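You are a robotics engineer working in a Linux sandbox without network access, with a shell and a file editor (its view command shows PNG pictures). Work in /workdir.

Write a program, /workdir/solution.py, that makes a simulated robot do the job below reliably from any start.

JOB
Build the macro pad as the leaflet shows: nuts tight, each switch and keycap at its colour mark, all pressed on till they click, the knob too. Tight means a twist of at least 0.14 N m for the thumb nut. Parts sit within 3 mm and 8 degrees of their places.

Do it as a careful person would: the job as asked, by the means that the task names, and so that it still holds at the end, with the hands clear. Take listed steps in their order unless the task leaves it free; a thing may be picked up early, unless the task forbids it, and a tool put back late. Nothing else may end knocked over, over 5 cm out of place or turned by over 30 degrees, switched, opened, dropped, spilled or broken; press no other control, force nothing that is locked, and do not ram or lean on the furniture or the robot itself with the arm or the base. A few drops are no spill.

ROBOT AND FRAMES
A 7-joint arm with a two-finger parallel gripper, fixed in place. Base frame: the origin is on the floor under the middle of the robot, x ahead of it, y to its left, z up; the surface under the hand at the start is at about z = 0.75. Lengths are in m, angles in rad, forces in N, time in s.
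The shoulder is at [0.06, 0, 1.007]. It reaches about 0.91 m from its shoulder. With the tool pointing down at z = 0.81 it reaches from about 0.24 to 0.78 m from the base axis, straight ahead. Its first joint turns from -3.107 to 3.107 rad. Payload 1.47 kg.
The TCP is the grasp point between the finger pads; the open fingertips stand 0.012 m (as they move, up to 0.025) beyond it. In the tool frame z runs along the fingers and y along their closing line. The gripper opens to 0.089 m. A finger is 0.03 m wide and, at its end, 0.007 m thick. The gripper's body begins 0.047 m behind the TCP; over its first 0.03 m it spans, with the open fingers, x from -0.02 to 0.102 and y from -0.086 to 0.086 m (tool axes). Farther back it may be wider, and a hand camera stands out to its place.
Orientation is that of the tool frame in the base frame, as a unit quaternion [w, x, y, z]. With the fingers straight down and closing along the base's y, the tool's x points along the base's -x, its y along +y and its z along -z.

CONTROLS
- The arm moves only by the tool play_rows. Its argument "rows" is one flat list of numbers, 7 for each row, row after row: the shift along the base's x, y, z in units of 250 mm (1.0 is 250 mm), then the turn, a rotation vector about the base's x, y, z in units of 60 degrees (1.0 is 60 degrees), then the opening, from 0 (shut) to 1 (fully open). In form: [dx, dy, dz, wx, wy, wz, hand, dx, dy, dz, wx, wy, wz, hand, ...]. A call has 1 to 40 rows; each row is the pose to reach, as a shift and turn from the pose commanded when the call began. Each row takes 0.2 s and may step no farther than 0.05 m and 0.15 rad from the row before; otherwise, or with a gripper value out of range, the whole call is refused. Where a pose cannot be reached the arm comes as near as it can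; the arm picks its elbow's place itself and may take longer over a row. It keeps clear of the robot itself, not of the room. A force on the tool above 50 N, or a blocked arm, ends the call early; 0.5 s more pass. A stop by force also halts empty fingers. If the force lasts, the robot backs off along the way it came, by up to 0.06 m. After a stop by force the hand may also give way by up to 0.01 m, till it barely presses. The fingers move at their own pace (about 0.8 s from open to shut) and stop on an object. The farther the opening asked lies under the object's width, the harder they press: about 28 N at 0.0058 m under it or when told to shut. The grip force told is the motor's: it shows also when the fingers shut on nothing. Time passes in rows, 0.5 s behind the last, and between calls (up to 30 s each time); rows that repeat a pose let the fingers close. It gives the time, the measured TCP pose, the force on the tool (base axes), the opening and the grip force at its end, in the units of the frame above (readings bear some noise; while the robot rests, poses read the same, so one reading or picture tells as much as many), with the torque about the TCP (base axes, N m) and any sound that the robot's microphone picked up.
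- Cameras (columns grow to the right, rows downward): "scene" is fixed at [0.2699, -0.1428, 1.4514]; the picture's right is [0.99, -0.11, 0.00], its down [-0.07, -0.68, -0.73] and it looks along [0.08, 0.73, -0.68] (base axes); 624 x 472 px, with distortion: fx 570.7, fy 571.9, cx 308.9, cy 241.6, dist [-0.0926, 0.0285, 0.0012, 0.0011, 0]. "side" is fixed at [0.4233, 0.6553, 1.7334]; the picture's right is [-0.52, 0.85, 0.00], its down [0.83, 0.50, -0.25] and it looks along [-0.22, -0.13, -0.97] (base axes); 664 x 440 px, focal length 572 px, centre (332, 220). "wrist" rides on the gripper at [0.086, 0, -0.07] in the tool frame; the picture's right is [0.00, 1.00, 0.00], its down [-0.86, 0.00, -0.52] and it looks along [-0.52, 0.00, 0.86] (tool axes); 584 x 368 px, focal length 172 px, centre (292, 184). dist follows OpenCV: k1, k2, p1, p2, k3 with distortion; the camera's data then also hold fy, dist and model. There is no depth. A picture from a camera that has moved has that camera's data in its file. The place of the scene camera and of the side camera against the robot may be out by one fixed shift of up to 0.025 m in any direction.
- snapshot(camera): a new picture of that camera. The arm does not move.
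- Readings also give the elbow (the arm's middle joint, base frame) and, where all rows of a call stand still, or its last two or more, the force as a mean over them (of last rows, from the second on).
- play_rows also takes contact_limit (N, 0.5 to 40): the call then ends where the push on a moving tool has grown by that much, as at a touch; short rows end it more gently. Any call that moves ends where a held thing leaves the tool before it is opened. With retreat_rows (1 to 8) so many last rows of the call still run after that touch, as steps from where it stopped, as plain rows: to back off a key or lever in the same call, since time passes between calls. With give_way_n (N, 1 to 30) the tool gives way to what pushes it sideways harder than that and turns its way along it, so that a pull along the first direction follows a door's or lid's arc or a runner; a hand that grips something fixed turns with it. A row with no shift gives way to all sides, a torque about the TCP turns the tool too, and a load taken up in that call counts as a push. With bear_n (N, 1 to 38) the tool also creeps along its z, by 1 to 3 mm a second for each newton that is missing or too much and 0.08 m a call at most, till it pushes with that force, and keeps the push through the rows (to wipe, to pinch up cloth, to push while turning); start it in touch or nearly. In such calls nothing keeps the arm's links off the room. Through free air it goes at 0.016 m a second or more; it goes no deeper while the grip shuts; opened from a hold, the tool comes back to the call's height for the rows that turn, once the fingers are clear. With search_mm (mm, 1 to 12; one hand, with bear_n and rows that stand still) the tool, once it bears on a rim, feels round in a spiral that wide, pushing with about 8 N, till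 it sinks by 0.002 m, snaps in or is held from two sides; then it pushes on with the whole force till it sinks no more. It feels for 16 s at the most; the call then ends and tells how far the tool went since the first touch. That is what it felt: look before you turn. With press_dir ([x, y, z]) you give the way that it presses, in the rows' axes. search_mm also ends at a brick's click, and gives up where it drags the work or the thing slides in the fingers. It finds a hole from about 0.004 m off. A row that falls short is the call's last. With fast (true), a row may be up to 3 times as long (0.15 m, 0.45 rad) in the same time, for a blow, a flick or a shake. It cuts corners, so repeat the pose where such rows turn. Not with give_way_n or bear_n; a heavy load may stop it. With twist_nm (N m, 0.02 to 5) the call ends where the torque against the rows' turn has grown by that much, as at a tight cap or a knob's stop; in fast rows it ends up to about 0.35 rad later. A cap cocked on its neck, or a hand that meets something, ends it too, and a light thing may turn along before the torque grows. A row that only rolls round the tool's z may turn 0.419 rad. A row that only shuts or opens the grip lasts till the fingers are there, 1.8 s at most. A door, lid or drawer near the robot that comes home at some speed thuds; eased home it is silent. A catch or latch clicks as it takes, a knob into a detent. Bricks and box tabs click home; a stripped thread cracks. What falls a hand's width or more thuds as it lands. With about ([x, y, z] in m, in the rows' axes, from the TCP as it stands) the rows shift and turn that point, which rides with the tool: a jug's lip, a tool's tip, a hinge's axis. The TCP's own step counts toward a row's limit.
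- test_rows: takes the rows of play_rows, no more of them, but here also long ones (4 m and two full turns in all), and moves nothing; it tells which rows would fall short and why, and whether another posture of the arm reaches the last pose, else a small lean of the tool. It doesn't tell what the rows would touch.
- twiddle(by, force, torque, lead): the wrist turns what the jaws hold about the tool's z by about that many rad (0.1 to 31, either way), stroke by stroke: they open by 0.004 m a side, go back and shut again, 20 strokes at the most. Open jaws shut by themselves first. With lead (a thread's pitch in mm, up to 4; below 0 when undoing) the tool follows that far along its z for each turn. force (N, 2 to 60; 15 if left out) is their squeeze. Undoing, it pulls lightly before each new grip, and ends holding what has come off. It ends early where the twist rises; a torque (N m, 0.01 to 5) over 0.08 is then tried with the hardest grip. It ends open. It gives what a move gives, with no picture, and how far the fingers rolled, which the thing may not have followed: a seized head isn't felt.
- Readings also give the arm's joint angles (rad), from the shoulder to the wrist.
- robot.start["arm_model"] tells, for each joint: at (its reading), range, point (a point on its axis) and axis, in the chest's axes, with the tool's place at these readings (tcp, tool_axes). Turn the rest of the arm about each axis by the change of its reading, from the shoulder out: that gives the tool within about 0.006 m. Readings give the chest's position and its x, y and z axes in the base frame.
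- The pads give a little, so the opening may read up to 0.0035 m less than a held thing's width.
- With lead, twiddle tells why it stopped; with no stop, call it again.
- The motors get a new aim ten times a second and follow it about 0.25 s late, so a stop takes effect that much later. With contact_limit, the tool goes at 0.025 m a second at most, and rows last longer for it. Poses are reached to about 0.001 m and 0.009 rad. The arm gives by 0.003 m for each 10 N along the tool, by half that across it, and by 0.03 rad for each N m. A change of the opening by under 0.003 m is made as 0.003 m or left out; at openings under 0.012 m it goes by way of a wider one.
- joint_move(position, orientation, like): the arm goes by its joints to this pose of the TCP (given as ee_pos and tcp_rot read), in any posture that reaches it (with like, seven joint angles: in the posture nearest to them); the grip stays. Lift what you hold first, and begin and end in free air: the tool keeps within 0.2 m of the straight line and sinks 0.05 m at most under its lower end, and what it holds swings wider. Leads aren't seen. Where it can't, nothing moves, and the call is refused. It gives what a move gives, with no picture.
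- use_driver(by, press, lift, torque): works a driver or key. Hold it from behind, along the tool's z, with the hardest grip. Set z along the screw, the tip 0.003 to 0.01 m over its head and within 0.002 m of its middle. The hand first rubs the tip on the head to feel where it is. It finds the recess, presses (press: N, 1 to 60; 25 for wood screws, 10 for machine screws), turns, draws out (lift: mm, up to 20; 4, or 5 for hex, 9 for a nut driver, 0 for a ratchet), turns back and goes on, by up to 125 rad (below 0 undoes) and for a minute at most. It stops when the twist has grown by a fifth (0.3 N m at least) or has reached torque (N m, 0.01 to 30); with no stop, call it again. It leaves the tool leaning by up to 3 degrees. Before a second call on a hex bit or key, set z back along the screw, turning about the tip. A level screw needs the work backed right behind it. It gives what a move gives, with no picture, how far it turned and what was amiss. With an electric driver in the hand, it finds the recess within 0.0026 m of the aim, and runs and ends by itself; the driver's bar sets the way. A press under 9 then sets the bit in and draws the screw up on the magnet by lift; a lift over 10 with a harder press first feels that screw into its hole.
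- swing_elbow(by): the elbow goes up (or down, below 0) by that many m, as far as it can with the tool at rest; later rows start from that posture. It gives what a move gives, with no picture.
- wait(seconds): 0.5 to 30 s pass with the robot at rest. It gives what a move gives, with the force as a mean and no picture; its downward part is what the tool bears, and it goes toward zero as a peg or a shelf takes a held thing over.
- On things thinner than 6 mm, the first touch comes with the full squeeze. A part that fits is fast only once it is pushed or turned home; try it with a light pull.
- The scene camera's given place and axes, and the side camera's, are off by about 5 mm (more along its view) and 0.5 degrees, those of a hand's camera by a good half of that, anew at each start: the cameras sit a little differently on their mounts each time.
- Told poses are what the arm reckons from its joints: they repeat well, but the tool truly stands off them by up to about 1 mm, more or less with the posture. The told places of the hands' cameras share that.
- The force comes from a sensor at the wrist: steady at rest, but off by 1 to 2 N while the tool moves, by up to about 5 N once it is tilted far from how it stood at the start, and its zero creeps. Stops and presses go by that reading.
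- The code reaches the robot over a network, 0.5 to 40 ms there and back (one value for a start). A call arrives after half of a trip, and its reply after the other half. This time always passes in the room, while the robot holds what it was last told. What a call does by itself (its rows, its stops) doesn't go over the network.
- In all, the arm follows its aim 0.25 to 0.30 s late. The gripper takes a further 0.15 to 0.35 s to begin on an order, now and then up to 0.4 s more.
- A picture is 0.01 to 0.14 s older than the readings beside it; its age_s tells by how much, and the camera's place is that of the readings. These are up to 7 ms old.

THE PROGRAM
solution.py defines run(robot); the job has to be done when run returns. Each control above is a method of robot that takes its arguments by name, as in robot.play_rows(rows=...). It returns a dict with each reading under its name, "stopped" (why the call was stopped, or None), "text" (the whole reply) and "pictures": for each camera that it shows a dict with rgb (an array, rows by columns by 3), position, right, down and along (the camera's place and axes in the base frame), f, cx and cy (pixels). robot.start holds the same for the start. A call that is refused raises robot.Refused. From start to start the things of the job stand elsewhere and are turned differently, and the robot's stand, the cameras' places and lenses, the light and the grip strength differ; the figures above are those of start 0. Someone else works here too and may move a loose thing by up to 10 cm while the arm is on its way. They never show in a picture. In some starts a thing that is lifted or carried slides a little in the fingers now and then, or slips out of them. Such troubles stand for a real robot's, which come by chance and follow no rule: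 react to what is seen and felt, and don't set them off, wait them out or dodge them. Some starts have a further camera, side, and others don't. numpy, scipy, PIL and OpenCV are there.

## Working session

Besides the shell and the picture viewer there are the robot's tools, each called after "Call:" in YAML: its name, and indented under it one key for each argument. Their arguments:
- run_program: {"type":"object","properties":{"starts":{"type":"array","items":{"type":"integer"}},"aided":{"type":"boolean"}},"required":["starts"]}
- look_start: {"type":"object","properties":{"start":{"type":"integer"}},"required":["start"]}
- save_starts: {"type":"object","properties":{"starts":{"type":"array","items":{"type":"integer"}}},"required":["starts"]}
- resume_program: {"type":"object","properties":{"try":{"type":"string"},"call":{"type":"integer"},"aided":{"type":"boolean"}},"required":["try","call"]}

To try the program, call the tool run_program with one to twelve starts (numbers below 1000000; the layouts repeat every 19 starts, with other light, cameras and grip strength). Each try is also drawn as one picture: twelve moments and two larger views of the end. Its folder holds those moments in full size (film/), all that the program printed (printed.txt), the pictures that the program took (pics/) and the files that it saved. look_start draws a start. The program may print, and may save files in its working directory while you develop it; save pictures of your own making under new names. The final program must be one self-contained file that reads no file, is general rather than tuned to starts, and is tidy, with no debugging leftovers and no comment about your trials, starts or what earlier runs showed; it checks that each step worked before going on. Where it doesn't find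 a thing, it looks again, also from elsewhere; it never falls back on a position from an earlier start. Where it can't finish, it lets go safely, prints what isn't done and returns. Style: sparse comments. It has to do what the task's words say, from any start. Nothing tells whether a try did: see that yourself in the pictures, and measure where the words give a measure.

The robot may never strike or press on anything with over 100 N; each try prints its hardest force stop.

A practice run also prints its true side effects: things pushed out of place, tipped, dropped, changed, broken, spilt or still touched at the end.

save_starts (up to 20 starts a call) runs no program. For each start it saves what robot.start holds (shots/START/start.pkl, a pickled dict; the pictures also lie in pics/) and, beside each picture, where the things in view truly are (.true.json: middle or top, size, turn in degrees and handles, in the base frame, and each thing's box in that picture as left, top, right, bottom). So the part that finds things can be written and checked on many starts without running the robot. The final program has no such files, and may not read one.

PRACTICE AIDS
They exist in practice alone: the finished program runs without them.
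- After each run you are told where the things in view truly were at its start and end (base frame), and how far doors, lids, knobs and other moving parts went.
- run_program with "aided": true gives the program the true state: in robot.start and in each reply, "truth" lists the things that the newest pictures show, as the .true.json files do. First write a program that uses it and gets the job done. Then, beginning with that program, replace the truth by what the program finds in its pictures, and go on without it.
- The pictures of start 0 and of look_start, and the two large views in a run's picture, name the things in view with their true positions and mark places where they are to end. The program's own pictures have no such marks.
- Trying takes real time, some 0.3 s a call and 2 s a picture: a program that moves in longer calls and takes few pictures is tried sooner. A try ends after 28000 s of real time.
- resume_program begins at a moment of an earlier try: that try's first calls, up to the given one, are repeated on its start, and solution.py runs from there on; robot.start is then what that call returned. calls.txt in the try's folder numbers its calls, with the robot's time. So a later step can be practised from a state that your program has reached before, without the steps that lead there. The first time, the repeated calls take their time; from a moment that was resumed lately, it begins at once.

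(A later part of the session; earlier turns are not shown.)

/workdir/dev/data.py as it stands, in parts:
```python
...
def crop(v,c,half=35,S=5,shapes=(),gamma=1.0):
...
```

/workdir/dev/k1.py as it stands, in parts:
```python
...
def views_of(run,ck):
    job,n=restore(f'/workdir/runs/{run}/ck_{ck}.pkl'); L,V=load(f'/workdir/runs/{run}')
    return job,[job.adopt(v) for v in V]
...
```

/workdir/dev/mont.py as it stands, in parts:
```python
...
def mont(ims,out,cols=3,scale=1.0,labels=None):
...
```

```bash
cd /workdir && cat dev/out.sh; bash dev/out.sh runs/043_start130 150 | grep -v "hover\| pad \|in hand\|stroke\|pull" | head -170
```

```text
d=${1:-$(ls -d /workdir/runs/* | tail -1)}; cut -c1-${2:-200} $d/out.txt; grep -A22 Traceback $d/printed.txt | tail -12
-- thumb nut call 312 0s
312/0 twisted [1.6 0.7 -0.5 2.8 -0.1 -1.4 0.3]
  #313 play_rows [0.2875, 0.3857, 0.9358] F [-0.3, 0.9, 0.5] o 0.0249 stops so far: 1
  #314 joint_move [0.2885, 0.3852, 0.9352] F [0.0, 0.2, 0.8] o 0.0244 stops so far: 1
  #315 play_rows [0.2885, 0.3853, 0.9353] F [0.1, 0.0, 0.8] o 0.0244 stops so far: 1
315/0 untwisted [1.3 -0 -0.2 2.2 -0 1 0]
  #316 play_rows [0.4696, 0.3221, 0.8282] F [0.1, 0.0, 0.6] o 0.0496 stops so far: 1
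  #318 play_rows [0.4147, 0.3825, 0.8291] F [0.4, 0.2, 0.2] o 0.0496 stops so far: 1
319/2 confirm thumb nut 0.87 [467.2 376.4 761.1]y0.0t[0 0]
319/2 grasp True 0.0m 0.62 21.5m 31.5m [0 0 22]y90.0t[0 0]v
  #320 play_rows [0.4676, 0.3763, 0.8293] F [0.2, 0.0, 1.0] o 0.0316 stops so far: 1
  #321 play_rows [0.4668, 0.3763, 0.8087] F [0.1, 0.1, 0.6] o 0.0316 stops so far: 1
  #323 play_rows [0.4665, 0.3755, 0.7827] F [0.0, 0.1, 0.7] o 0.0316 stops so far: 1
  #324 play_rows [0.4665, 0.3755, 0.7829] F [0.1, 0.0, 0.9] o 0.0212 stops so far: 1
324/3 gripped 21.2m 25.10 [0.1 0 0.9] 0.1m
  #325 play_rows [0.4671, 0.3759, 0.7906] F [0.0, 0.4, 0.4] o 0.0212 stops so far: 1
  #326 play_rows [0.4665, 0.3758, 0.8309] F [0.4, 0.2, 0.4] o 0.0212 stops so far: 1
  #327 play_rows [0.2185, 0.56, 0.8307] F [-0.2, -0.1, 0.1] o 0.0212 stops so far: 1
  #328 play_rows [0.2182, 0.5597, 0.8147] F [-0.1, 0.1, 0.5] o 0.0212 stops so far: 1
  #330 play_rows [0.2179, 0.5596, 0.8305] F [0.1, -0.1, 0.6] o 0.0212 stops so far: 1
  #331 play_rows [0.2523, 0.5947, 0.8299] F [0.2, 0.1, 0.2] o 0.0212 stops so far: 1
  #332 play_rows [0.2516, 0.5951, 0.814] F [0.2, 0.2, 0.9] o 0.0212 stops so far: 1
  #333 play_rows [0.2515, 0.595, 0.8136] F [0.2, -0.1, 0.0] o 0.0212 stops so far: 1
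  #334 play_rows [0.2524, 0.5956, 0.8145] F [0.0, -0.1, 0.3] o 0.0212 stops so far: 1
  #335 play_rows [0.2525, 0.5957, 0.8127] F [0.0, 0.3, 1.0] o 0.0212 stops so far: 1
335/4 nut on -1.2m [0 0.3 1]
  #336 play_rows [0.2525, 0.5957, 0.8127] F [-0.1, -0.2, 3.0] o 0.0212 stops so far: 1
336/4 pushed -1.2m [-0.1 -0.1 2.7]
  #337 play_rows [0.2527, 0.5956, 0.8125] F [1.0, 0.5, 3.6] o 0.0212 stops so far: 1
  #338 play_rows [0.2527, 0.5952, 0.8124] F [0.4, -1.1, 4.1] o 0.0212 stops so far: 1
338/4 turned -0.9m [0.4 -1 3.8]
  #339 play_rows [0.2526, 0.5952, 0.8132] F [0.2, 0.3, 0.4] o 0.0212 stops so far: 1
  #340 play_rows [0.2527, 0.5955, 0.8157] F [-0.2, 0.0, 0.7] o 0.0212 stops so far: 1
  #341 play_rows [0.2526, 0.5955, 0.8173] F [-0.1, -0.1, 0.3] o 0.0212 stops so far: 1
  #342 play_rows [0.2525, 0.5954, 0.8191] F [0.1, 0.2, 0.3] o 0.0212 stops so far: 1
  #343 play_rows [0.2533, 0.5953, 0.8296] F [0.0, -0.3, 0.2] o 0.0212 stops so far: 1
  #344 play_rows [0.2314, 0.5749, 0.8311] F [0.1, 0.1, 0.3] o 0.0212 stops so far: 1
  #345 play_rows [0.2167, 0.5599, 0.8301] F [0.3, -0.1, 0.1] o 0.0212 stops so far: 1
  #346 play_rows [0.2164, 0.5601, 0.8143] F [-0.1, -0.1, 0.1] o 0.0212 stops so far: 1
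  #348 play_rows [0.2166, 0.5598, 0.8303] F [0.6, -0.3, 0.3] o 0.0212 stops so far: 1
  #349 play_rows [0.253, 0.5947, 0.8305] F [-0.1, -0.5, 0.0] o 0.0212 stops so far: 1
  #350 play_rows [0.2531, 0.595, 0.8141] F [-0.2, 0.0, 0.6] o 0.0212 stops so far: 1
  #351 play_rows [0.2532, 0.5953, 0.8126] F [0.1, -0.2, 0.6] o 0.0212 stops so far: 1
351/5 nut on -1.0m [0.1 -0.2 0.6]
  #352 play_rows [0.2532, 0.5955, 0.8126] F [0.2, 0.3, 2.7] o 0.0212 stops so far: 1
352/5 pushed -1.0m [0.4 0.3 2.1]
  #353 play_rows [0.253, 0.5953, 0.8122] F [0.3, -0.1, 3.8] o 0.0212 stops so far: 1
  #354 play_rows [0.2529, 0.5956, 0.8123] F [0.2, 0.1, 3.3] o 0.0212 stops so far: 1
354/5 turned -0.7m [0.4 0.1 2.7]
  #355 play_rows [0.2528, 0.5955, 0.813] F [0.3, 0.3, 0.1] o 0.0212 stops so far: 1
  #356 play_rows [0.253, 0.5959, 0.8151] F [0.1, 0.0, 0.3] o 0.0212 stops so far: 1
  #357 play_rows [0.2528, 0.5958, 0.8172] F [0.2, -0.1, 0.2] o 0.0212 stops so far: 1
  #358 play_rows [0.2528, 0.5956, 0.8189] F [0.1, -0.2, 0.3] o 0.0212 stops so far: 1
  #359 play_rows [0.2527, 0.5955, 0.83] F [-0.3, 0.1, -0.2] o 0.0212 stops so far: 1
  #360 play_rows [0.2313, 0.5746, 0.8301] F [-0.1, 0.3, 0.4] o 0.0212 stops so far: 1
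  #361 play_rows [0.2164, 0.5601, 0.8309] F [-0.1, 0.2, 0.2] o 0.0212 stops so far: 1
  #362 play_rows [0.216, 0.5595, 0.8135] F [-0.2, -0.4, 0.9] o 0.0212 stops so far: 1
  #364 play_rows [0.2161, 0.5595, 0.8298] F [0.1, 0.2, 0.3] o 0.0212 stops so far: 1
  #365 play_rows [0.251, 0.5942, 0.8292] F [0.6, -0.2, 0.5] o 0.0212 stops so far: 1
  #366 play_rows [0.2498, 0.5947, 0.8137] F [-0.1, 0.1, 0.3] o 0.0212 stops so far: 1
  #367 play_rows [0.2498, 0.5948, 0.8136] F [-0.2, -0.1, 0.3] o 0.0212 stops so far: 1
  #368 play_rows [0.2514, 0.5943, 0.8133] F [0.0, -0.1, 0.5] o 0.0212 stops so far: 1
  #369 play_rows [0.2516, 0.5942, 0.8119] F [0.2, -0.5, 0.9] o 0.0212 stops so far: 1
369/6 nut on -0.7m [0.2 -0.5 0.9]
  #370 play_rows [0.2516, 0.5945, 0.8119] F [0.5, -2.5, 2.8] o 0.0212 stops so far: 1
370/6 pushed -0.7m [0.5 -2.4 2.3]
  #371 play_rows [0.2516, 0.594, 0.8104] F [1.8, -1.7, 0.2] o 0.0212 stops so far: 1
  #372 play_rows [0.2521, 0.5939, 0.81] F [1.5, -2.8, 0.2] o 0.0212 stops so far: 1
372/6 turned 1.2m [1.5 -2.7 -0.3]
  #373 play_rows [0.2521, 0.5938, 0.811] F [1.3, -2.4, -0.7] o 0.0212 stops so far: 1
  #374 play_rows [0.2517, 0.5951, 0.8145] F [0.2, -0.1, 0.4] o 0.0212 stops so far: 1
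  #375 play_rows [0.2516, 0.595, 0.8164] F [-0.1, -0.3, 0.3] o 0.0212 stops so far: 1
  #376 play_rows [0.2516, 0.5949, 0.8181] F [0.0, -0.1, 0.3] o 0.0212 stops so far: 1
  #377 play_rows [0.2509, 0.5945, 0.8297] F [-0.2, -0.1, 0.3] o 0.0212 stops so far: 1
  #378 play_rows [0.2308, 0.5744, 0.8298] F [-0.1, -0.1, 0.3] o 0.0212 stops so far: 1
  #379 play_rows [0.2165, 0.5597, 0.8299] F [-0.1, 0.1, 0.1] o 0.0212 stops so far: 1
  #380 play_rows [0.2164, 0.5592, 0.8135] F [0.1, 0.3, 0.6] o 0.0212 stops so far: 1
  #382 play_rows [0.2163, 0.559, 0.8298] F [-0.2, -0.1, 0.2] o 0.0212 stops so far: 1
  #383 play_rows [0.252, 0.5956, 0.8294] F [-0.3, -0.4, -0.3] o 0.0212 stops so far: 1
  #384 play_rows [0.252, 0.5961, 0.8141] F [-0.1, -0.2, 0.2] o 0.0212 stops so far: 1
  #385 play_rows [0.2515, 0.5958, 0.8128] F [0.1, -0.2, 0.0] o 0.0212 stops so far: 1
  #386 play_rows [0.2516, 0.5958, 0.8136] F [0.1, 0.2, 0.4] o 0.0212 stops so far: 1
  #387 play_rows [0.2524, 0.5962, 0.8125] F [0.0, -0.2, 0.9] o 0.0212 stops so far: 1
387/7 nut on -1.4m [0 -0.2 0.9]
  #388 play_rows [0.2525, 0.5963, 0.8125] F [0.1, -0.2, 2.9] o 0.0212 stops so far: 1
388/7 pushed -1.4m [0 -0.4 2.5]
  #389 play_rows [0.2521, 0.5974, 0.8119] F [0.1, -1.1, 6.2] o 0.0212 stops so far: 1
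  #390 play_rows [0.253, 0.5967, 0.8121] F [1.1, 0.5, 3.8] o 0.0212 stops so far: 1
390/7 turned -1.0m [1 0.3 3.4]
  #391 play_rows [0.253, 0.5962, 0.8129] F [0.5, 0.1, 0.2] o 0.0212 stops so far: 1
  #392 play_rows [0.253, 0.5968, 0.8151] F [0.2, -0.2, 0.3] o 0.0212 stops so far: 1
  #393 play_rows [0.2531, 0.5965, 0.817] F [0.0, -0.1, -0.1] o 0.0212 stops so far: 1
  #394 play_rows [0.2527, 0.5966, 0.8192] F [0.0, -0.1, -0.2] o 0.0212 stops so far: 1
  #395 play_rows [0.2525, 0.5958, 0.8292] F [0.0, 0.0, 0.2] o 0.0212 stops so far: 1
  #396 play_rows [0.2318, 0.5741, 0.8294] F [-0.2, 0.0, 0.6] o 0.0212 stops so far: 1
  #397 play_rows [0.2166, 0.5592, 0.8302] F [0.1, -0.1, 0.2] o 0.0212 stops so far: 1
  #398 play_rows [0.2165, 0.5593, 0.8138] F [0.3, 0.0, 0.3] o 0.0212 stops so far: 1
  #400 play_rows [0.2167, 0.5588, 0.83] F [0.1, 0.2, 0.1] o 0.0212 stops so far: 1
  #401 play_rows [0.2517, 0.5931, 0.8291] F [0.2, -0.3, 0.2] o 0.0212 stops so far: 1
  #402 play_rows [0.2516, 0.5933, 0.8135] F [0.2, 0.1, 0.7] o 0.0212 stops so far: 1
  #403 play_rows [0.2516, 0.5933, 0.8134] F [0.0, -0.3, 0.5] o 0.0212 stops so far: 1
  #404 play_rows [0.252, 0.5921, 0.8144] F [-0.2, 0.1, 0.2] o 0.0212 stops so far: 1
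  #405 play_rows [0.2518, 0.5927, 0.8055] F [0.2, 0.4, 0.5] o 0.0212 stops so far: 1
  #406 play_rows [0.2524, 0.5926, 0.8305] F [0.2, -0.1, 0.5] o 0.0212 stops so far: 1
407/9 set down [225.9 517.5 781.7]y72.2t[0 -0]v
  #408 play_rows [0.2257, 0.5176, 0.8298] F [0.5, 0.3, 0.5] o 0.0212 stops so far: 1
  #409 play_rows [0.2262, 0.5181, 0.7936] F [-0.1, -0.1, 0.5] o 0.0212 stops so far: 1
  #410 play_rows [0.226, 0.5174, 0.7822] F [-0.9, -0.3, 1.6] o 0.0212 stops so far: 1
  #411 play_rows [0.226, 0.5174, 0.7822] F [-0.6, 0.4, 0.6] o 0.0304 stops so far: 1
  #412 play_rows [0.226, 0.5175, 0.8027] F [-0.4, -0.2, 0.5] o 0.0304 stops so far: 1
  #413 play_rows [0.2266, 0.5173, 0.8285] F [0.0, 0.2, 0.7] o 0.0304 stops so far: 1
-- thumb nut call 413 184s
  #414 play_rows [0.1756, 0.4664, 0.8285] F [-0.2, 0.1, 0.7] o 0.0496 stops so far: 1
  #416 play_rows [0.2378, 0.4471, 0.8292] F [-0.5, 0.4, 0.8] o 0.0496 stops so far: 1
417/11 confirm thumb nut 0.63 [225.8 518.2 760.5]y0.0t[0 0]
417/11 grasp True 0.0m 0.62 21.5m 31.5m [0 0 22]y90.0t[0 0]v
  #418 play_rows [0.2254, 0.5182, 0.8282] F [0.0, 0.1, 0.4] o 0.0316 stops so far: 1
  #419 play_rows [0.2258, 0.518, 0.8088] F [0.1, 0.2, 0.6] o 0.0316 stops so far: 1
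  #421 play_rows [0.2258, 0.5185, 0.7827] F [0.1, 0.1, 0.8] o 0.0316 stops so far: 1
  #422 play_rows [0.2258, 0.5184, 0.7827] F [0.0, -0.4, 0.9] o 0.022 stops so far: 1
422/12 gripped 22.0m 25.10 [0 -0.4 0.9] 0.1m
  #423 play_rows [0.2256, 0.5184, 0.7909] F [0.2, -0.1, 0.1] o 0.022 stops so far: 1
  #424 play_rows [0.2257, 0.5177, 0.8306] F [-0.1, -0.3, 0.2] o 0.022 stops so far: 1
  #425 play_rows [0.2154, 0.5598, 0.8317] F [-0.2, 0.2, 0.7] o 0.022 stops so far: 1
  #426 play_rows [0.2161, 0.5594, 0.8135] F [0.0, 0.0, 0.3] o 0.022 stops so far: 1
  #428 play_rows [0.2161, 0.5587, 0.8299] F [0.1, 0.0, 0.2] o 0.022 stops so far: 1
  #429 play_rows [0.2505, 0.5946, 0.8293] F [-0.1, 0.2, 0.5] o 0.022 stops so far: 1
  #430 play_rows [0.2505, 0.5945, 0.8133] F [0.0, -0.1, 0.6] o 0.022 stops so far: 1
  #431 play_rows [0.2506, 0.5949, 0.8128] F [-0.1, -0.3, 1.2] o 0.022 stops so far: 1
431/13 nut on -1.4m [-0.1 -0.3 1.2]
  #432 play_rows [0.2506, 0.5951, 0.8127] F [-0.2, 0.1, 3.2] o 0.022 stops so far: 1
432/13 pushed -1.3m [-0.2 0.2 2.6]
  #433 play_rows [0.2523, 0.5965, 0.8122] F [0.1, -1.1, 4.4] o 0.022 stops so far: 1
  #434 play_rows [0.2524, 0.5949, 0.8122] F [0.2, 0.2, 3.6] o 0.022 stops so far: 1
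434/13 turned -0.8m [0.2 0.3 3]
  #435 play_rows [0.2525, 0.5948, 0.8131] F [-0.2, 0.0, 0.2] o 0.022 stops so far: 1
  #436 play_rows [0.2525, 0.5951, 0.8155] F [-0.4, 0.1, 0.4] o 0.022 stops so far: 1
  #437 play_rows [0.2525, 0.5951, 0.8175] F [-0.3, 0.2, 0.2] o 0.022 stops so far: 1
  #438 play_rows [0.2524, 0.595, 0.8191] F [-0.2, 0.2, 0.5] o 0.022 stops so far: 1
  #439 play_rows [0.2522, 0.5942, 0.8296] F [-0.1, 0.1, 0.3] o 0.022 stops so far: 1
  #440 play_rows [0.2304, 0.5745, 0.83] F [-0.1, 0.2, 0.4] o 0.022 stops so far: 1
  #441 play_rows [0.215, 0.559, 0.8302] F [-0.1, 0.2, 0.2] o 0.022 stops so far: 1
  #442 play_rows [0.2154, 0.5595, 0.814] F [-0.1, 0.2, 0.4] o 0.022 stops so far: 1
  #444 play_rows [0.215, 0.5592, 0.8303] F [-0.1, 0.2, 0.2] o 0.022 stops so far: 1
  #445 play_rows [0.2521, 0.5947, 0.8302] F [-0.4, -0.1, 0.3] o 0.022 stops so far: 1
  #446 play_rows [0.2522, 0.5943, 0.8137] F [0.0, 0.4, 0.5] o 0.022 stops so far: 1
  #447 play_rows [0.2522, 0.5944, 0.8137] F [0.2, 0.1, 0.1] o 0.022 stops so far: 1
  #448 play_rows [0.2514, 0.5938, 0.8137] F [0.1, 0.3, 0.3] o 0.022 stops so far: 1
  #449 play_rows [0.2513, 0.5939, 0.8125] F [0.0, 0.3, 1.4] o 0.022 stops so far: 1
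449/14 nut on -1.2m [0 0.3 1.4]
  #450 play_rows [0.2513, 0.594, 0.8125] F [0.0, -0.1, 3.2] o 0.022 stops so far: 1
450/14 pushed -1.2m [-0.1 -0.4 2.9]
  #451 play_rows [0.2529, 0.5952, 0.8106] F [-1.8, -3.6, 1.2] o 0.022 stops so far: 1
  #452 play_rows [0.2535, 0.5933, 0.8111] F [-1.5, -4.8, 0.7] o 0.022 stops so far: 1
452/14 turned 0.2m [-1.6 -5.1 0.4]
  #453 play_rows [0.2541, 0.594, 0.8131] F [-0.1, -0.3, 0.3] o 0.022 stops so far: 1
  #454 play_rows [0.2534, 0.5943, 0.8155] F [-0.2, 0.0, 0.2] o 0.022 stops so far: 1
  #455 play_rows [0.2535, 0.5942, 0.8171] F [0.2, -0.2, 0.3] o 0.022 stops so far: 1
  #456 play_rows [0.2537, 0.5943, 0.819] F [0.2, 0.3, 0.3] o 0.022 stops so far: 1
  #457 play_rows [0.254, 0.5938, 0.83] F [-0.2, 0.1, 0.4] o 0.022 stops so far: 1
  #458 play_rows [0.231, 0.5731, 0.8298] F [0.0, 0.5, 0.3] o 0.022 stops so far: 1
  #459 play_rows [0.215, 0.5591, 0.8302] F [0.0, -0.2, 0.6] o 0.022 stops so far: 1
  #460 play_rows [0.2153, 0.559, 0.8137] F [0.1, 0.3, 0.4] o 0.022 stops so far: 1
  #462 play_rows [0.2151, 0.5587, 0.8296] F [0.1, 0.2, 0.7] o 0.022 stops so far: 1
  #463 play_rows [0.2493, 0.5943, 0.8302] F [0.2, 0.2, 0.7] o 0.022 stops so far: 1
  #464 play_rows [0.2489, 0.5943, 0.8136] F [0.0, 0.3, 0.6] o 0.022 stops so far: 1
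  #465 play_rows [0.249, 0.5945, 0.8125] F [-0.2, 0.1, 1.2] o 0.022 stops so far: 1
465/15 nut on -1.0m [-0.2 0.1 1.2]
  #466 play_rows [0.249, 0.5947, 0.8125] F [0.0, 0.6, 3.1] o 0.022 stops so far: 1
466/15 pushed -1.0m [0 0.3 2.5]
```

```bash
cd /workdir && bash dev/out.sh runs/043_start130 150 | grep -v "  #\|hover\| pad \|in hand\|stroke\|pull\|nut on\|pushed" | tail -n +10| head -90; cat runs/043_start130/printed.txt | head
```

```text
390/7 turned -1.0m [1 0.3 3.4]
407/9 set down [225.9 517.5 781.7]y72.2t[0 -0]v
-- thumb nut call 413 184s
417/11 confirm thumb nut 0.63 [225.8 518.2 760.5]y0.0t[0 0]
417/11 grasp True 0.0m 0.62 21.5m 31.5m [0 0 22]y90.0t[0 0]v
422/12 gripped 22.0m 25.10 [0 -0.4 0.9] 0.1m
434/13 turned -0.8m [0.2 0.3 3]
452/14 turned 0.2m [-1.6 -5.1 0.4]
468/15 turned -0.7m [-0.7 -0.4 2.7]
484/16 turned -1.0m [0.5 -0.1 3.6]
501/18 set down [226.1 518.5 781.7]y72.2t[0.2 -0]v
-- thumb nut call 507 345s
511/20 confirm thumb nut 0.81 [226.2 517.9 760.1]y0.0t[0 0]
511/20 grasp False 8.24 0.71 21.2m 31.2m [5.7 -5.7 -20.8]y-45.0t[0 0]
515/21 touched [0.2 -0.1 -0.1]mm 0.6m
517/21 gripped 22.0m 24.80 [-0.2 0.2 0.8] 0.6m
520/22 set down [221.6 502.1 783.4]y72.2t[60 -19.3]v
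-- thumb nut call 526 373s
526/22 twisted [1.4 0.6 -0.2 2.6 -0 -1.2 0.1]
529/22 untwisted [1.3 0.1 -0 2 0 1 0]
533/24 confirm thumb nut 0.53 [228 516.3 767.8]y-29.9t[61.3 -16.3]
533/24 grasp False 8.24 0.84 21.4m 31.4m [-11 -18.4 -1.8]y-121.0t[-54.4 32.6]
538/25 gripped 21.2m 24.60 [-0.3 0.3 0.6] 0.1m
541/26 set down [221.8 503.4 782.7]y72.2t[60 -19.3]v
-- thumb nut call 547 398s
547/26 twisted [1.1 0.6 0.1 2.6 0 -1.2 -0.1]
550/26 untwisted [1.2 0.1 0 2 -0 1 0]
554/28 confirm thumb nut 0.79 [223.8 509.2 759.9]y0.0t[0 0]
554/28 grasp True 0.0m 0.62 21.5m 31.5m [0 0 22]y90.0t[0 0]v
559/29 gripped 22.0m 25.20 [0.1 0.3 0.7] 0.1m
571/30 turned 2.0m [0.7 -4.9 -3.7]
624/30 snug [-9 6 6 7.1 9]
633/30 snug [-8 7 7 8 6]
641/30 snug [4 7 5 9 9]
649/30 snug [-2 20 16 16 13]
656/30 snug [-8 15 19 26]
662/32 confirm thumb nut 0.71 [251.8 594.7 781.9]y0.0t[0 0]
662/32 BUILT thumb nut
-- red switch call 662 637s
666/34 confirm red switch 0.45 [304.4 412.9 764.7]y57.7t[0 0]
666/34 search red switch [304.1 412.6 762.9]y-31.9t[-17.1 14.8]v
670/36 confirm red switch 0.47 [304.1 412.9 765.2]y59.6t[0 0]
670/36 grasp True 0.15 0.39 15.5m 25.5m [0 -5 23.2]y90.0t[0 0]v
675/37 gripped 17.7m 24.90 [-0.4 0.8 0.8] -0.2m
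682/39 set down [224.8 512.7 786]y72.2t[-0.1 0]v
-- red switch call 688 666s
692/41 confirm red switch 0.52 [226.4 517.3 763.8]y72.4t[0 0]
692/41 grasp True 0.15 0.39 15.5m 25.5m [0 -5 23.2]y90.0t[0 0]v
697/42 gripped 15.7m 25.20 [-0.1 0.5 0.5] 0.1m
708/43 search 4.1m [0.5 -8.2 -3.4]mm False 
716/44 search 3.8m [6 -5 -3.8]mm False stopped in row 10: it sank and bears again, or is held from two sides;
726/45 search 4.1m [2 -8.5 -3.4]mm False 
728/46 set down [224.9 513 785.8]y72.2t[0.1 -0]v
-- red switch call 735 761s
739/48 confirm red switch 0.49 [226.8 518.9 764.1]y72.3t[0 0]
739/48 grasp True 0.15 0.39 15.5m 25.5m [-5 -0 23.2]y0.0t[0 0]v
744/49 gripped 15.7m 25.50 [0 0.5 1.2] 0.3m
753/50 search 4.0m [0.5 -8 -3.5]mm False 
763/51 search 4.3m [0.8 -8.4 -3.2]mm False 
773/52 search 4.1m [-0.2 -8.3 -3.4]mm False 
775/53 set down [225 513.2 786.3]y72.2t[0.1 -0]v
-- red switch call 782 864s
786/55 confirm red switch 0.47 [226.6 519.9 764.2]y72.9t[0 0]
786/55 grasp True 0.15 0.39 15.5m 25.5m [0 5 23.2]y-90.0t[0 0]v
791/56 gripped 17.7m 25.00 [0.1 0.7 1.1] -0.1m
798/58 set down [224.8 512.6 786.1]y72.2t[0.1 -0]v
-- red switch call 804 889s
808/60 confirm red switch 0.50 [227.1 520.2 764.3]y76.5t[0 0]
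808/60 grasp True 0.15 0.39 15.5m 25.5m [0 5 23.2]y-90.0t[0 0]v
813/61 gripped 15.9m 24.50 [-0.1 1 0.9] -0.4m
820/63 set down [224.6 512.1 785.8]y72.2t[0.2 -0.1]v
-- red switch call 826 915s
830/65 confirm red switch 0.48 [226.8 518.3 764.5]y73.1t[0 0]
830/65 grasp True 0.15 0.39 15.5m 25.5m [0 5 23.2]y-90.0t[0 0]v
835/66 gripped 17.7m 25.50 [0 0.8 0.9] -0.2m
842/68 set down [224.7 512.5 786]y72.2t[-0.1 0]v
-- red switch call 848 941s
852/70 confirm red switch 0.50 [227.2 519.8 764.7]y66.8t[0 0]
852/70 grasp True 0.15 0.39 15.5m 25.5m [-5 -0 23.2]y-0.0t[0 0]v
857/71 gripped 17.7m 24.80 [0.7 0.7 0.9] 0.1m
864/73 set down [224.3 511.3 787.5]y72.2t[-0.1 0]v
-- red switch call 870 966s
874/75 confirm red switch 0.51 [225.7 518.3 764.2]y69.3t[0 0]
874/75 grasp True 0.15 0.39 15.5m 25.5m [0 5 23.2]y-90.0t[0 0]v
879/76 gripped 15.7m 24.80 [0.5 0.8 1.1] -0.0m
891/77 search 3.9m [3.8 -7.2 -3.6]mm False 
901/78 search 3.5m [1.9 -9.9 -4.1]mm False 
902/78 bear 3.5m False
912/79 search 3.8m [-1.2 -10.8 -3.7]mm False 
914/80 set down [224.7 512.4 786.1]y72.2t[-0.2 0.1]v
```

```bash
cd /workdir && cat dev/k1.py; cat src/e_parts.py
```

```text
from data import *
from harness import *
def views_of(run,ck):
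    job,n=restore(f'/workdir/runs/{run}/ck_{ck}.pkl'); L,V=load(f'/workdir/runs/{run}')
    return job,[job.adopt(v) for v in V]
if __name__=='__main__':
    ims=[]
    for run,ck,ids,c in (('032_start13',627,(109,110,111,112),(.5577,.3404,.764)),('032_start18',826,(138,139,140,141),(.6195,.3663,.7647)),('032_start2',906,(164,165,166,167),(.404,.235,.764))):
        job,V=views_of(run,ck)
        for i in ids:
            cc=c if i!=ids[-1] else V[i].tool.at((0,0,0.018))
            ims.append(crop(V[i],cc,half=45,S=4,gamma=0.55))
    mont(ims,'/workdir/v/m.png',4,1.0,list(range(12)))


# ---------------------------------------------------------------- the parts (drawn in mm)

LENGTH, WIDTH = 232 * MM, 54 * MM
HOLES = np.array([(-101, 8, 0), (101, 8, 0)]) * MM
KEYS = [-72.5 + 22.5 * i for i in range(6)]
SHAFT, MARKS = 72, -18
# heights over the underside of the base
BASE_TOP, PLATE_TOP, STUD_TOP, SHAFT_TOP = 14, 22, 29.4, 33


class Kind:
    """A small part, with its frame at its middle. The fingertips stay `floor` over its foot;
    `blocks` (x, y, top, half length, half width, rounding) cover it as seen from above."""

    def __init__(self, name, colour, shape, height, width, square, floor, blocks):
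        self.name, self.colour, self.square = name, colour, square
        self.height, self.width, self.floor = height * MM, width * MM, floor * MM
        self.shape = shape.lowered(self.height / 2)
        self.hull = self.shape.points[::3].astype(float)
        self.blocks = np.array(blocks) * MM - (0, 0, self.height / 2, 0, 0, 0)


def keycap(colour):
    top = 10.9
    legends = {"red": [circle(6.8, top, sides=12)], "orange": [rect(6.6, 6.6, top)], "yellow": [circle(8.6, top, sides=4)],
               "green": [cross(9.6, 2.4, top)], "blue": [circle(9, top, sides=12), circle(4, top, sides=8)],
               "purple": [rect(8.6, 8.6, top), rect(4.4, 4.4, top)]}
    shape = loft([rect(17.5, 17.5, 0), rect(17.5, 17.5, 4.3), rect(13.4, 13.4, top)], 2.5, 0.3, 1)
    shape = sum((decal(ring, 2) for ring in legends[colour]), shape)
    return Kind(colour + " keycap", colour, shape, top, 18, True, 0.8, [(0, 0, top, 9, 9, 0)])


def switch(colour):
    foot = rect(13.6, 13.6, 0)
    body = [row for a, b in zip(foot, np.roll(foot, -1, 0)) for row in edge_rows(a, b, unit(unit(a + b) - 0.3 * UP), 0 * UP, 2.5 * MM, 0, 0)]
    housing = loft([rect(15.5, 15.5, 4.8), rect(15.5, 15.5, 9.7), rect(12.6, 12.6, 11.6)], 2.5, 0.3, 1)
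    shape = housing + Shape(body) + decal(cross(4.1, 1.3, 15.4), 2)
    return Kind(colour + " switch", colour, shape, 15.4, 15.6, True, 5.6, [(0, 0, 11.6, 7.8, 7.8, 0), (0, 0, 15.4, 0, 0, 2.5)])


KEYCAPS, SWITCHES = {c: keycap(c) for c in COLOURS}, {c: switch(c) for c in COLOURS}
NUT = Kind("thumb nut", "brass", loft([circle(21.5, 0), circle(21.5, 10.6)], 3, 0.7, 1)
           + decal(circle(6.3, 10.6, sides=12), 2) + decal(circle(6.3, 0, sides=12), 2, -UP), 10.6, 21.6, False, 2, [(0, 0, 10.6, 0, 0, 11)])
# the knob's side mirrors what it stands on, so its top counts twice
KNOB = Kind("knob", None, loft([circle(22, 0), circle(22, 15), circle(20.3, 16)], 3, 0.7, 0) + decal(circle(21.4, 16), 3),
            16, 22, False, 5, [(0, 0, 16, 0, 0, 11)])
BORE = decal(circle(7.3, 8, sides=12), 2)


class Layer:
    """A flat part. Its frame lies at the middle of its underside, with the stud holes toward +y.
    `strips` (middle, width) are what the fingers can close on."""

    colour = None

    def __init__(self, name, thickness, rings=(), window=(), blocks=(), strips=()):
        self.name, self.thickness = name, thickness * MM
        holes = Shape([row for hole in HOLES for row in decal(circle(6.7, thickness, hole[:2] / MM, 12), 2).rows])
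        self.lopsided = sum((decal(ring, 4) for ring in rings), holes)
        self.details = sum((decal(ring, 4) for ring in window), self.lopsided)
        self.shape = self.details + decal(rect(LENGTH / MM, WIDTH / MM, thickness), 5)
        self.hull = box_corners(np.linspace(-0.5, 0.5, 24) * LENGTH, np.linspace(-0.5, 0.5, 7) * WIDTH, (0,))
        self.blocks = np.array([(0, 0, thickness, LENGTH / 2 / MM, WIDTH / 2 / MM, 0), *blocks]) * MM
        self.strips = np.array([(0, WIDTH / MM), *strips]) * MM


BOARD = Layer("circuit board", 2, [rect(11.9, 11.9, 5.1, (SHAFT, 0))], blocks=[(SHAFT, 0, 5.5, 6, 6, 0), (SHAFT, 0, 19, 0, 0, 3)])
SPACER = Layer("spacer", 4, window=[rect(171.8, 23.6, 4)], strips=[(-19.4, 15.2), (19.4, 15.2)])
PLATE = Layer("switch plate", 2, [circle(7.7, 2, (SHAFT, 0), 12)] + [rect(14.8, 14.8, 2, (x, 0)) for x in KEYS]
              + [rect(16, 7, 2, (x, MARKS)) for x in KEYS])
BASE = loft([rect(230.5, 53.2, z, (0, 0.35)) for z in (2, 13)], 5, 1)
STUDS = Shape([row for x, y, _ in HOLES / MM
               for row in loft([circle(d, z, (x, y), 12) for d, z in ((4.4, 13), (4.4, 29), (3, 30))], 1.5, 0.3).rows])
BASE_BLOCKS = np.array([(0, 0, BASE_TOP, 116, 27, 0)] + [(x, y, STUD_TOP, 0, 0, 2.5) for x, y, _ in HOLES / MM]) * MM
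MAT_OUTLINE = decal(rect(MAT_SIZE[0] / MM, MAT_SIZE[1] / MM, 0), 8)


def solids(blocks, pose):
    """Blocks as (frame of the top face, half sizes, rounding)."""
    return [(pose @ Pose.flat(*block[:3], 0), block[3:5], block[5]) for block in blocks]


def solids_of(kind, pose):
    if isinstance(kind, Layer) or pose.tilt < 0.15:
        return solids(kind.blocks, pose)
    frame = Pose.flat(*pose.p, heading(min(pose.R.T, key=lambda axis: abs(axis[2]))))
    points = frame.local(pose.at(kind.shape.points))
    low, high = points.min(0), points.max(0)
    return solids(np.array([[*(low + high)[:2] / 2, high[2], *(high - low)[:2] / 2, 0]]), frame)


class Relief:
    """The heights of the known things on the desk, each grown sideways by `margin`."""

    CORNER, SIZE = np.array([-0.7, -0.3]), np.array([1400, 700])

    def __init__(self, mat, things=(), margin=0.0):
        self.mat = mat
        self.z = np.full(self.SIZE[::-1], mat.p[2] - MAT_SIZE[2])
        for top, half, rounding in [(mat, np.array(MAT_SIZE[:2]) / 2, 0), *things]:
            cells = self.cells(top.at(box_corners(*np.outer(half + rounding + margin + MM, (-1, 1)), (0,))))
            (x0, y0), (x1, y1) = cells.min(0), cells.max(0) + 1
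            gx, gy = np.meshgrid(np.arange(x0, x1) * MM + self.CORNER[0], np.arange(y0, y1) * MM + self.CORNER[1])
            d = mat.at(np.dstack([gx, gy, 0 * gx])) - top.p
            d[..., 2] = -d[..., :2] @ top.R[:2, 2] / top.R[2, 2]
            out = abs(d @ top.R[:, :2]) - half
            inside = np.linalg.norm(np.maximum(out, 0), axis=2) + np.minimum(out.max(2), 0) <= rounding + margin
            patch = self.z[y0:y1, x0:x1]
            patch[inside] = np.maximum(patch, top.p[2] + d[..., 2])[inside]

    def cells(self, points):
        return np.clip(np.round((self.mat.local(points)[..., :2] - self.CORNER) / MM).astype(int), 0, self.SIZE - 1)

    def __call__(self, points):
        cells = self.cells(points)
        return self.z[cells[..., 1], cells[..., 0]]

    def even(self, point):
        return np.ptp(self(point + box_corners(*[np.linspace(-15, 15, 7) * MM] * 2, (0,)))) < MM

    def gap(self, points):
        return (points[..., 2] - self(points)).min(-1)


# ---------------------------------------------------------------- finding them

def nearest_views(views, point, count):
    def merit(view):
        return float(lookup(view.free, view.project(point + 0.012 * np.r_[np.eye(3)[:2], -np.eye(3)[:2]])).mean()) / np.linalg.norm(view.camera.p - point)
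    return [view for view in sorted(views, key=merit, reverse=True)[:count] if merit(view) > 0]


def overhead(views, grid, paint):
    """The weighted mean over the pictures of paint(view), seen from straight above."""
    total, weights = 0, 0
    for view in views:
        uv = view.project(grid)
        weight = (lookup(view.free, uv) > 0.99) / ((grid - view.camera.p) ** 2).sum(2) ** 2
        total, weights = total + lookup(paint(view), uv) * weight, weights + weight
    return (total / np.maximum(weights, 1e-6)).astype(np.float32), weights > 0


def peaks(image, radius, count, floor):
    image, found = image.copy(), []
    while len(found) < count and image.max() > floor:
        row, column = np.unravel_index(image.argmax(), image.shape)
        found.append((row, column))
        cv2.circle(image, (int(column), int(row)), radius, -1e9, -1)
    return found


DESK = (-0.48, 0.48), (-0.18, 0.22)


def colour_spots(views, relief, colour, count):
    grid = plane_grid(relief.mat, *DESK, 2 * MM)
    grid[..., 2] = relief(grid) + 6 * MM
    share, _ = overhead(views, grid, lambda view: colour_share(view, colour))
    core, wide = cv2.GaussianBlur(share, (0, 0), 2.2), cv2.GaussianBlur(share, (0, 0), 8)
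    return [grid[spot] for spot in peaks(core - 1.4 * wide, 8, count, 0.07)]


def round_spots(views, mat, radius, heights, count):
    """Where the pictures agree on a level circle of that radius."""
    step, best, places = MM, 0, 0
    gx, gy = np.meshgrid(*[np.arange(-16, 17)] * 2)
    ring, angle = np.exp(-0.5 * (np.hypot(gx, gy) - radius / step) ** 2), 2 * np.arctan2(gy, gx)
    for height in heights:
        grid = plane_grid(mat.shifted(height * UP), *DESK, step)
        total, weights = 0, 1e-6
        for view in views:
            rgb, seen = view.from_above(grid)
            grey = cv2.GaussianBlur(np.log(rgb.mean(2) + 30), (0, 0), 0.8)
            dx, dy = (cv2.Sobel(grey, -1, *order, ksize=1, scale=0.5) for order in ((1, 0), (0, 1)))
            norm = dx * dx + dy * dy + 0.015 ** 2
            weight = cv2.erode(seen.astype(np.float32), np.ones((9, 9))) / ((grid - view.camera.p) ** 2).sum(2) ** 2
            total, weights = total + np.array([dx * dx - dy * dy, 2 * dx * dy]) / norm * weight, weights + weight
        found = sum(correlate(part / weights, (ring * wave(angle) / ring.sum()).astype(np.float32)) for part, wave in zip(total, (np.cos, np.sin)))
        places, best = np.where((found > best)[..., None], grid, places), np.maximum(found, best)
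    return [places[spot] for spot in peaks(best, 14, count, 0.08)]


def fit_part(kind, views, near, relief, span=4 * MM):
    """The best pose of a loose part near a point, and its score. It may stand, lean, or lie on its side or top."""
    spins = np.radians(np.arange(0, 90, 15)) if kind.square else [0.0]
    unpropped = 0.15 * (relief.even(near) or kind is KNOB)

    def floating(R, p):
        gap = relief.gap(np.einsum("hij,nj->hni", R, kind.hull) + p[:, None])
        leans = (0.6 < R[:, 2, 2]) & (R[:, 2, 2] < 0.9999)
        return np.minimum(0.3, 30 * np.maximum(0, -gap - 2.5 * MM)) + np.minimum(0.1, 10 * np.maximum(0, gap - 3 * MM)) + unpropped * leans

    def leaning(tilts, count, spins):
        return [turn(level(2 * np.pi * i / count) * tilt) @ turn(UP * (spin + 2 * np.pi * i / count)) for tilt in tilts for i in range(count) for spin in spins]

    families = [(leaning([0], 1, spins), 0.0, 0.0), (leaning([0.4], 6, spins[::2]), 0.25, 0.03), (leaning([1.0, 1.45], 12, [0.0]), 0.25, 0.06)]
    if kind.colour in COLOURS:
        families.append((leaning([np.pi], 1, spins), 0.1, 0.1))
    shifts = box_corners(*[(-span, 0, span)] * 2, (0,))
    results = []
    for turns, give, doubt in families:
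        R = np.repeat(turns, len(shifts), 0)
        p = np.tile(shifts, (len(turns), 1)) + near
        p[:, 2] -= relief.gap(np.einsum("hij,nj->hni", R, kind.hull) + p[:, None])
        spread = np.array([2.5 * MM, 2.5 * MM, 2 * MM, give, give, 0.2 * kind.square])
        pose = evolve(kind.shape, views, R, p, spread, kind.colour, floating, keep=12)[0]
        pose = refine(kind.shape, views, pose, FREE * (1, 1, 1, give > 0, give > 0, kind.square), reaches=(2, 1.5))
        results.append((score(kind.shape, views, pose, kind.colour) - doubt - floating(pose.R[None], pose.p[None])[0], pose))
    return max(results, key=lambda result: result[0])


def fit_mat(views, rough):
    shifts = box_corners(*[np.arange(-21, 22, 3) * MM] * 2, (0,))
    R = np.array([turn(UP * yaw) @ rough.R for yaw in np.radians(np.arange(-3, 3.1, 1))])
    pose = evolve(MAT_OUTLINE, views, np.repeat(R, len(shifts), 0), np.tile(shifts, (len(R), 1)) + rough.p, np.array([3, 3, 2, 0, 0, 10]) * MM)[0]
    return refine(MAT_OUTLINE, views, pose, FREE * (1, 1, 1, 0, 0, 1))


def find_parts(views, relief, wanted, taken):
    """A pose for each entry of the wanted kinds that the pictures show, as (kind, pose) pairs, the likeliest first."""
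    options = []
    for colour in {kind.colour for kind in wanted}:
        spots = colour_spots(views, relief, colour, 5) if colour else round_spots(views, relief.mat, 10.5 * MM, (16 * MM, 11 * MM), 24)
        for spot in spots:
            near = nearest_views(views, spot, 4)
            for kind in {kind for kind in wanted if kind.colour == colour} if near else ():
                if colour or plainness(near[0], spot) > 0.6 and not taken(spot):
                    merit, pose = fit_part(kind, near, spot, relief)
                    options.append((merit, kind, pose))
    found, wanted = [], list(wanted)
    for merit, kind, pose in sorted(options, key=lambda option: (option[1] is KNOB, -option[0])):
        if kind in wanted and merit > 0.25 and not taken(pose.p) and all(np.linalg.norm(pose.p - other.p) > 0.013 for _, other in found):
            wanted.remove(kind)
            found.append((kind, pose))
    return found


def plainness(view, point):
    """The share of colourless pixels round a point."""
    patch = point + box_corners(*[np.linspace(-5, 5, 5) * MM] * 2, (0,))
    return float(np.mean(hue_sat(view.from_above(patch)[0][None])[1] < 0.3))


def on_layer(pose, points, margin=0.0):
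    return (abs(pose.local(points)[..., :2]) < (LENGTH / 2 + margin, WIDTH / 2 + margin)).all(-1)


def whiteness(view):
    _, sat, value = hue_sat(view.rgb)
    return ramp(sat, 0.3, 0.2) * ramp(value, 115, 150)


def layer_guesses(layer, views, frame):
    """Rough level poses of a layer, from its colours seen from above."""
    step, size = 3 * MM, 91
    grid = plane_grid(frame, (-0.6, 0.6), (-0.25, 0.25), step)

    def bar(length, width, yaw, centre=(0, 0)):
        return bar_kernel(size, length, width, yaw, step, centre)

    def contrast(inner, outer):
        return inner / inner.sum() - outer / outer.sum()

    if layer is PLATE:
        images = [overhead(views, grid, lambda view: colour_share(view, colour))[0] for colour in COLOURS]
    else:
        images = [overhead(views, grid, whiteness if layer is SPACER else lambda view: colour_share(view, "board"))[0]]
    guesses = []
    for yaw in np.radians(np.arange(0, 360 if layer is PLATE else 180, 3)):
        if layer is PLATE:
            marks = [bar(0.016, 0.007, yaw, (x * MM, MARKS * MM)) for x in KEYS]
            kernels = [contrast(mark, bar(0.14, 0.03, yaw, (-0.016, -0.012)) - mark) / 6 for mark in marks]
        else:
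            body = bar(LENGTH, WIDTH, yaw) - bar(0.172, 0.023, yaw) * (layer is SPACER)
            kernels = [contrast(body, bar(LENGTH + 0.02, WIDTH + 0.02, yaw) - body)]
        fit = sum(correlate(image, kernel) for image, kernel in zip(images, kernels))
        spot = np.unravel_index(fit.argmax(), fit.shape)
        guesses.append((fit[spot], Pose.flat(*grid[spot], frame.yaw + yaw)))
    kept = []
    for _, pose in sorted(guesses, key=lambda guess: -guess[0]):
        if all(np.linalg.norm(pose.p - other.p) > 0.02 or abs(wrap(pose.yaw - other.yaw)) > 0.2 for other in kept):
            kept.append(pose)
    return kept[:2]


def fit_layer(layer, views, guess, spread=1.0):
    rng = np.random.default_rng(0)
    spread = spread * np.array([4 * MM, 4 * MM, 4 * MM, 0.15, 0.03, 0.02])
    steps = rng.normal(size=(300, 6)) * spread * rng.uniform(0, 1, (300, 1))
    R, p = guess.R @ turn(steps[:, 3:]), guess.p + steps[:, :3] @ guess.R.T
    pose = evolve(layer.shape, views, R, p, spread * 0.7, axes=guess.R, keep=16)[0]
    return refine(layer.shape, views, pose, FREE)


def either_way(layer, views, pose):
    """The pose or its half turn, whichever puts the holes where they show."""
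    other = refine(layer.shape, views, pose @ Pose.flat(0, 0, 0, np.pi), FREE)
    return max((pose, other), key=lambda pose: score(layer.lopsided, views, pose))


def find_layer(layer, views, mat, height=9 * MM):
    results = []
    for guess in layer_guesses(layer, views, mat.shifted(height * UP)):
        near = nearest_views(views, guess.p, 5) or views
        pose = either_way(layer, near, fit_layer(layer, near, guess))
        results.append((score(layer.shape, near, pose), pose))
    return max(results, key=lambda result: result[0])


def find_base(views, mat, layers):
    """The block with the two studs: a bar of the layers' size that is none of them."""
    step = 2 * MM
    grid = plane_grid(mat.shifted(BASE_TOP * MM * UP), (-0.45, 0.45), (-0.2, 0.2), step)
    gx, gy = np.gradient(cv2.GaussianBlur(overhead(views, grid, lambda view: np.log(view.rgb.mean(2) + 30))[0], (0, 0), 0.7))[::-1]
    norm = gx * gx + gy * gy + 0.02 ** 2
    field = np.array([gx * gx - gy * gy, 2 * gx * gy]) / norm
    for pose in layers:
        field[:, on_layer(pose, grid, 8 * MM)] = 0
    guesses = []
    for yaw in np.radians(np.arange(-90, 90, 2)):
        ky, kx = np.gradient(cv2.GaussianBlur(bar_kernel(131, LENGTH, WIDTH, yaw, step), (0, 0), 0.8))
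        fit = correlate(field[0], kx * kx - ky * ky) + correlate(field[1], 2 * kx * ky)
        fit[(abs(mat.local(grid)[..., :2]) > np.array(MAT_SIZE[:2]) / 2 - 0.02).any(2)] = 0
        guesses += [(fit[spot], Pose.flat(*grid[spot][:2], mat.p[2], mat.yaw + yaw)) for spot in peaks(fit, 15, 2, 0)]
    results = []
    for _, guess in sorted(guesses, key=lambda guess: -guess[0])[:4]:
        near = nearest_views(views, guess.p, 6)
        pose = evolve(BASE, near, guess.R[None], guess.p[None], np.array([3, 3, 0, 0, 0, 15]) * MM, brood=16, keep=12)[0]
        pose = refine(BASE, near, pose, FLAT)
        results += [(score(BASE, near, pose) + score(STUDS, near, way), way) for way in (pose, pose @ Pose.flat(0, 0, 0, np.pi))]
    return max(results, key=lambda result: result[0])
```

```bash
cd /workdir/dev && cat > z1.py <<'E'
from k1 import *
job,V=views_of('043_start130',662)
print(len(V))
ims=[]
for i,c in ((32,(.304,.4126,.764)),(33,(.304,.4126,.764)),(34,(.304,.4126,.764)),(35,(.304,.4126,.764)),(39,(.2264,.5173,.764)),(40,(.2264,.5173,.764)),(46,(.2264,.5173,.764)),(47,(.2264,.5173,.764))):
    ims.append(crop(V[i],c,half=45,S=4,gamma=0.7))
mont(ims,'/workdir/v/m.png',4,1.0,list(range(8)))
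E
python3 z1.py
```

```text
103
```

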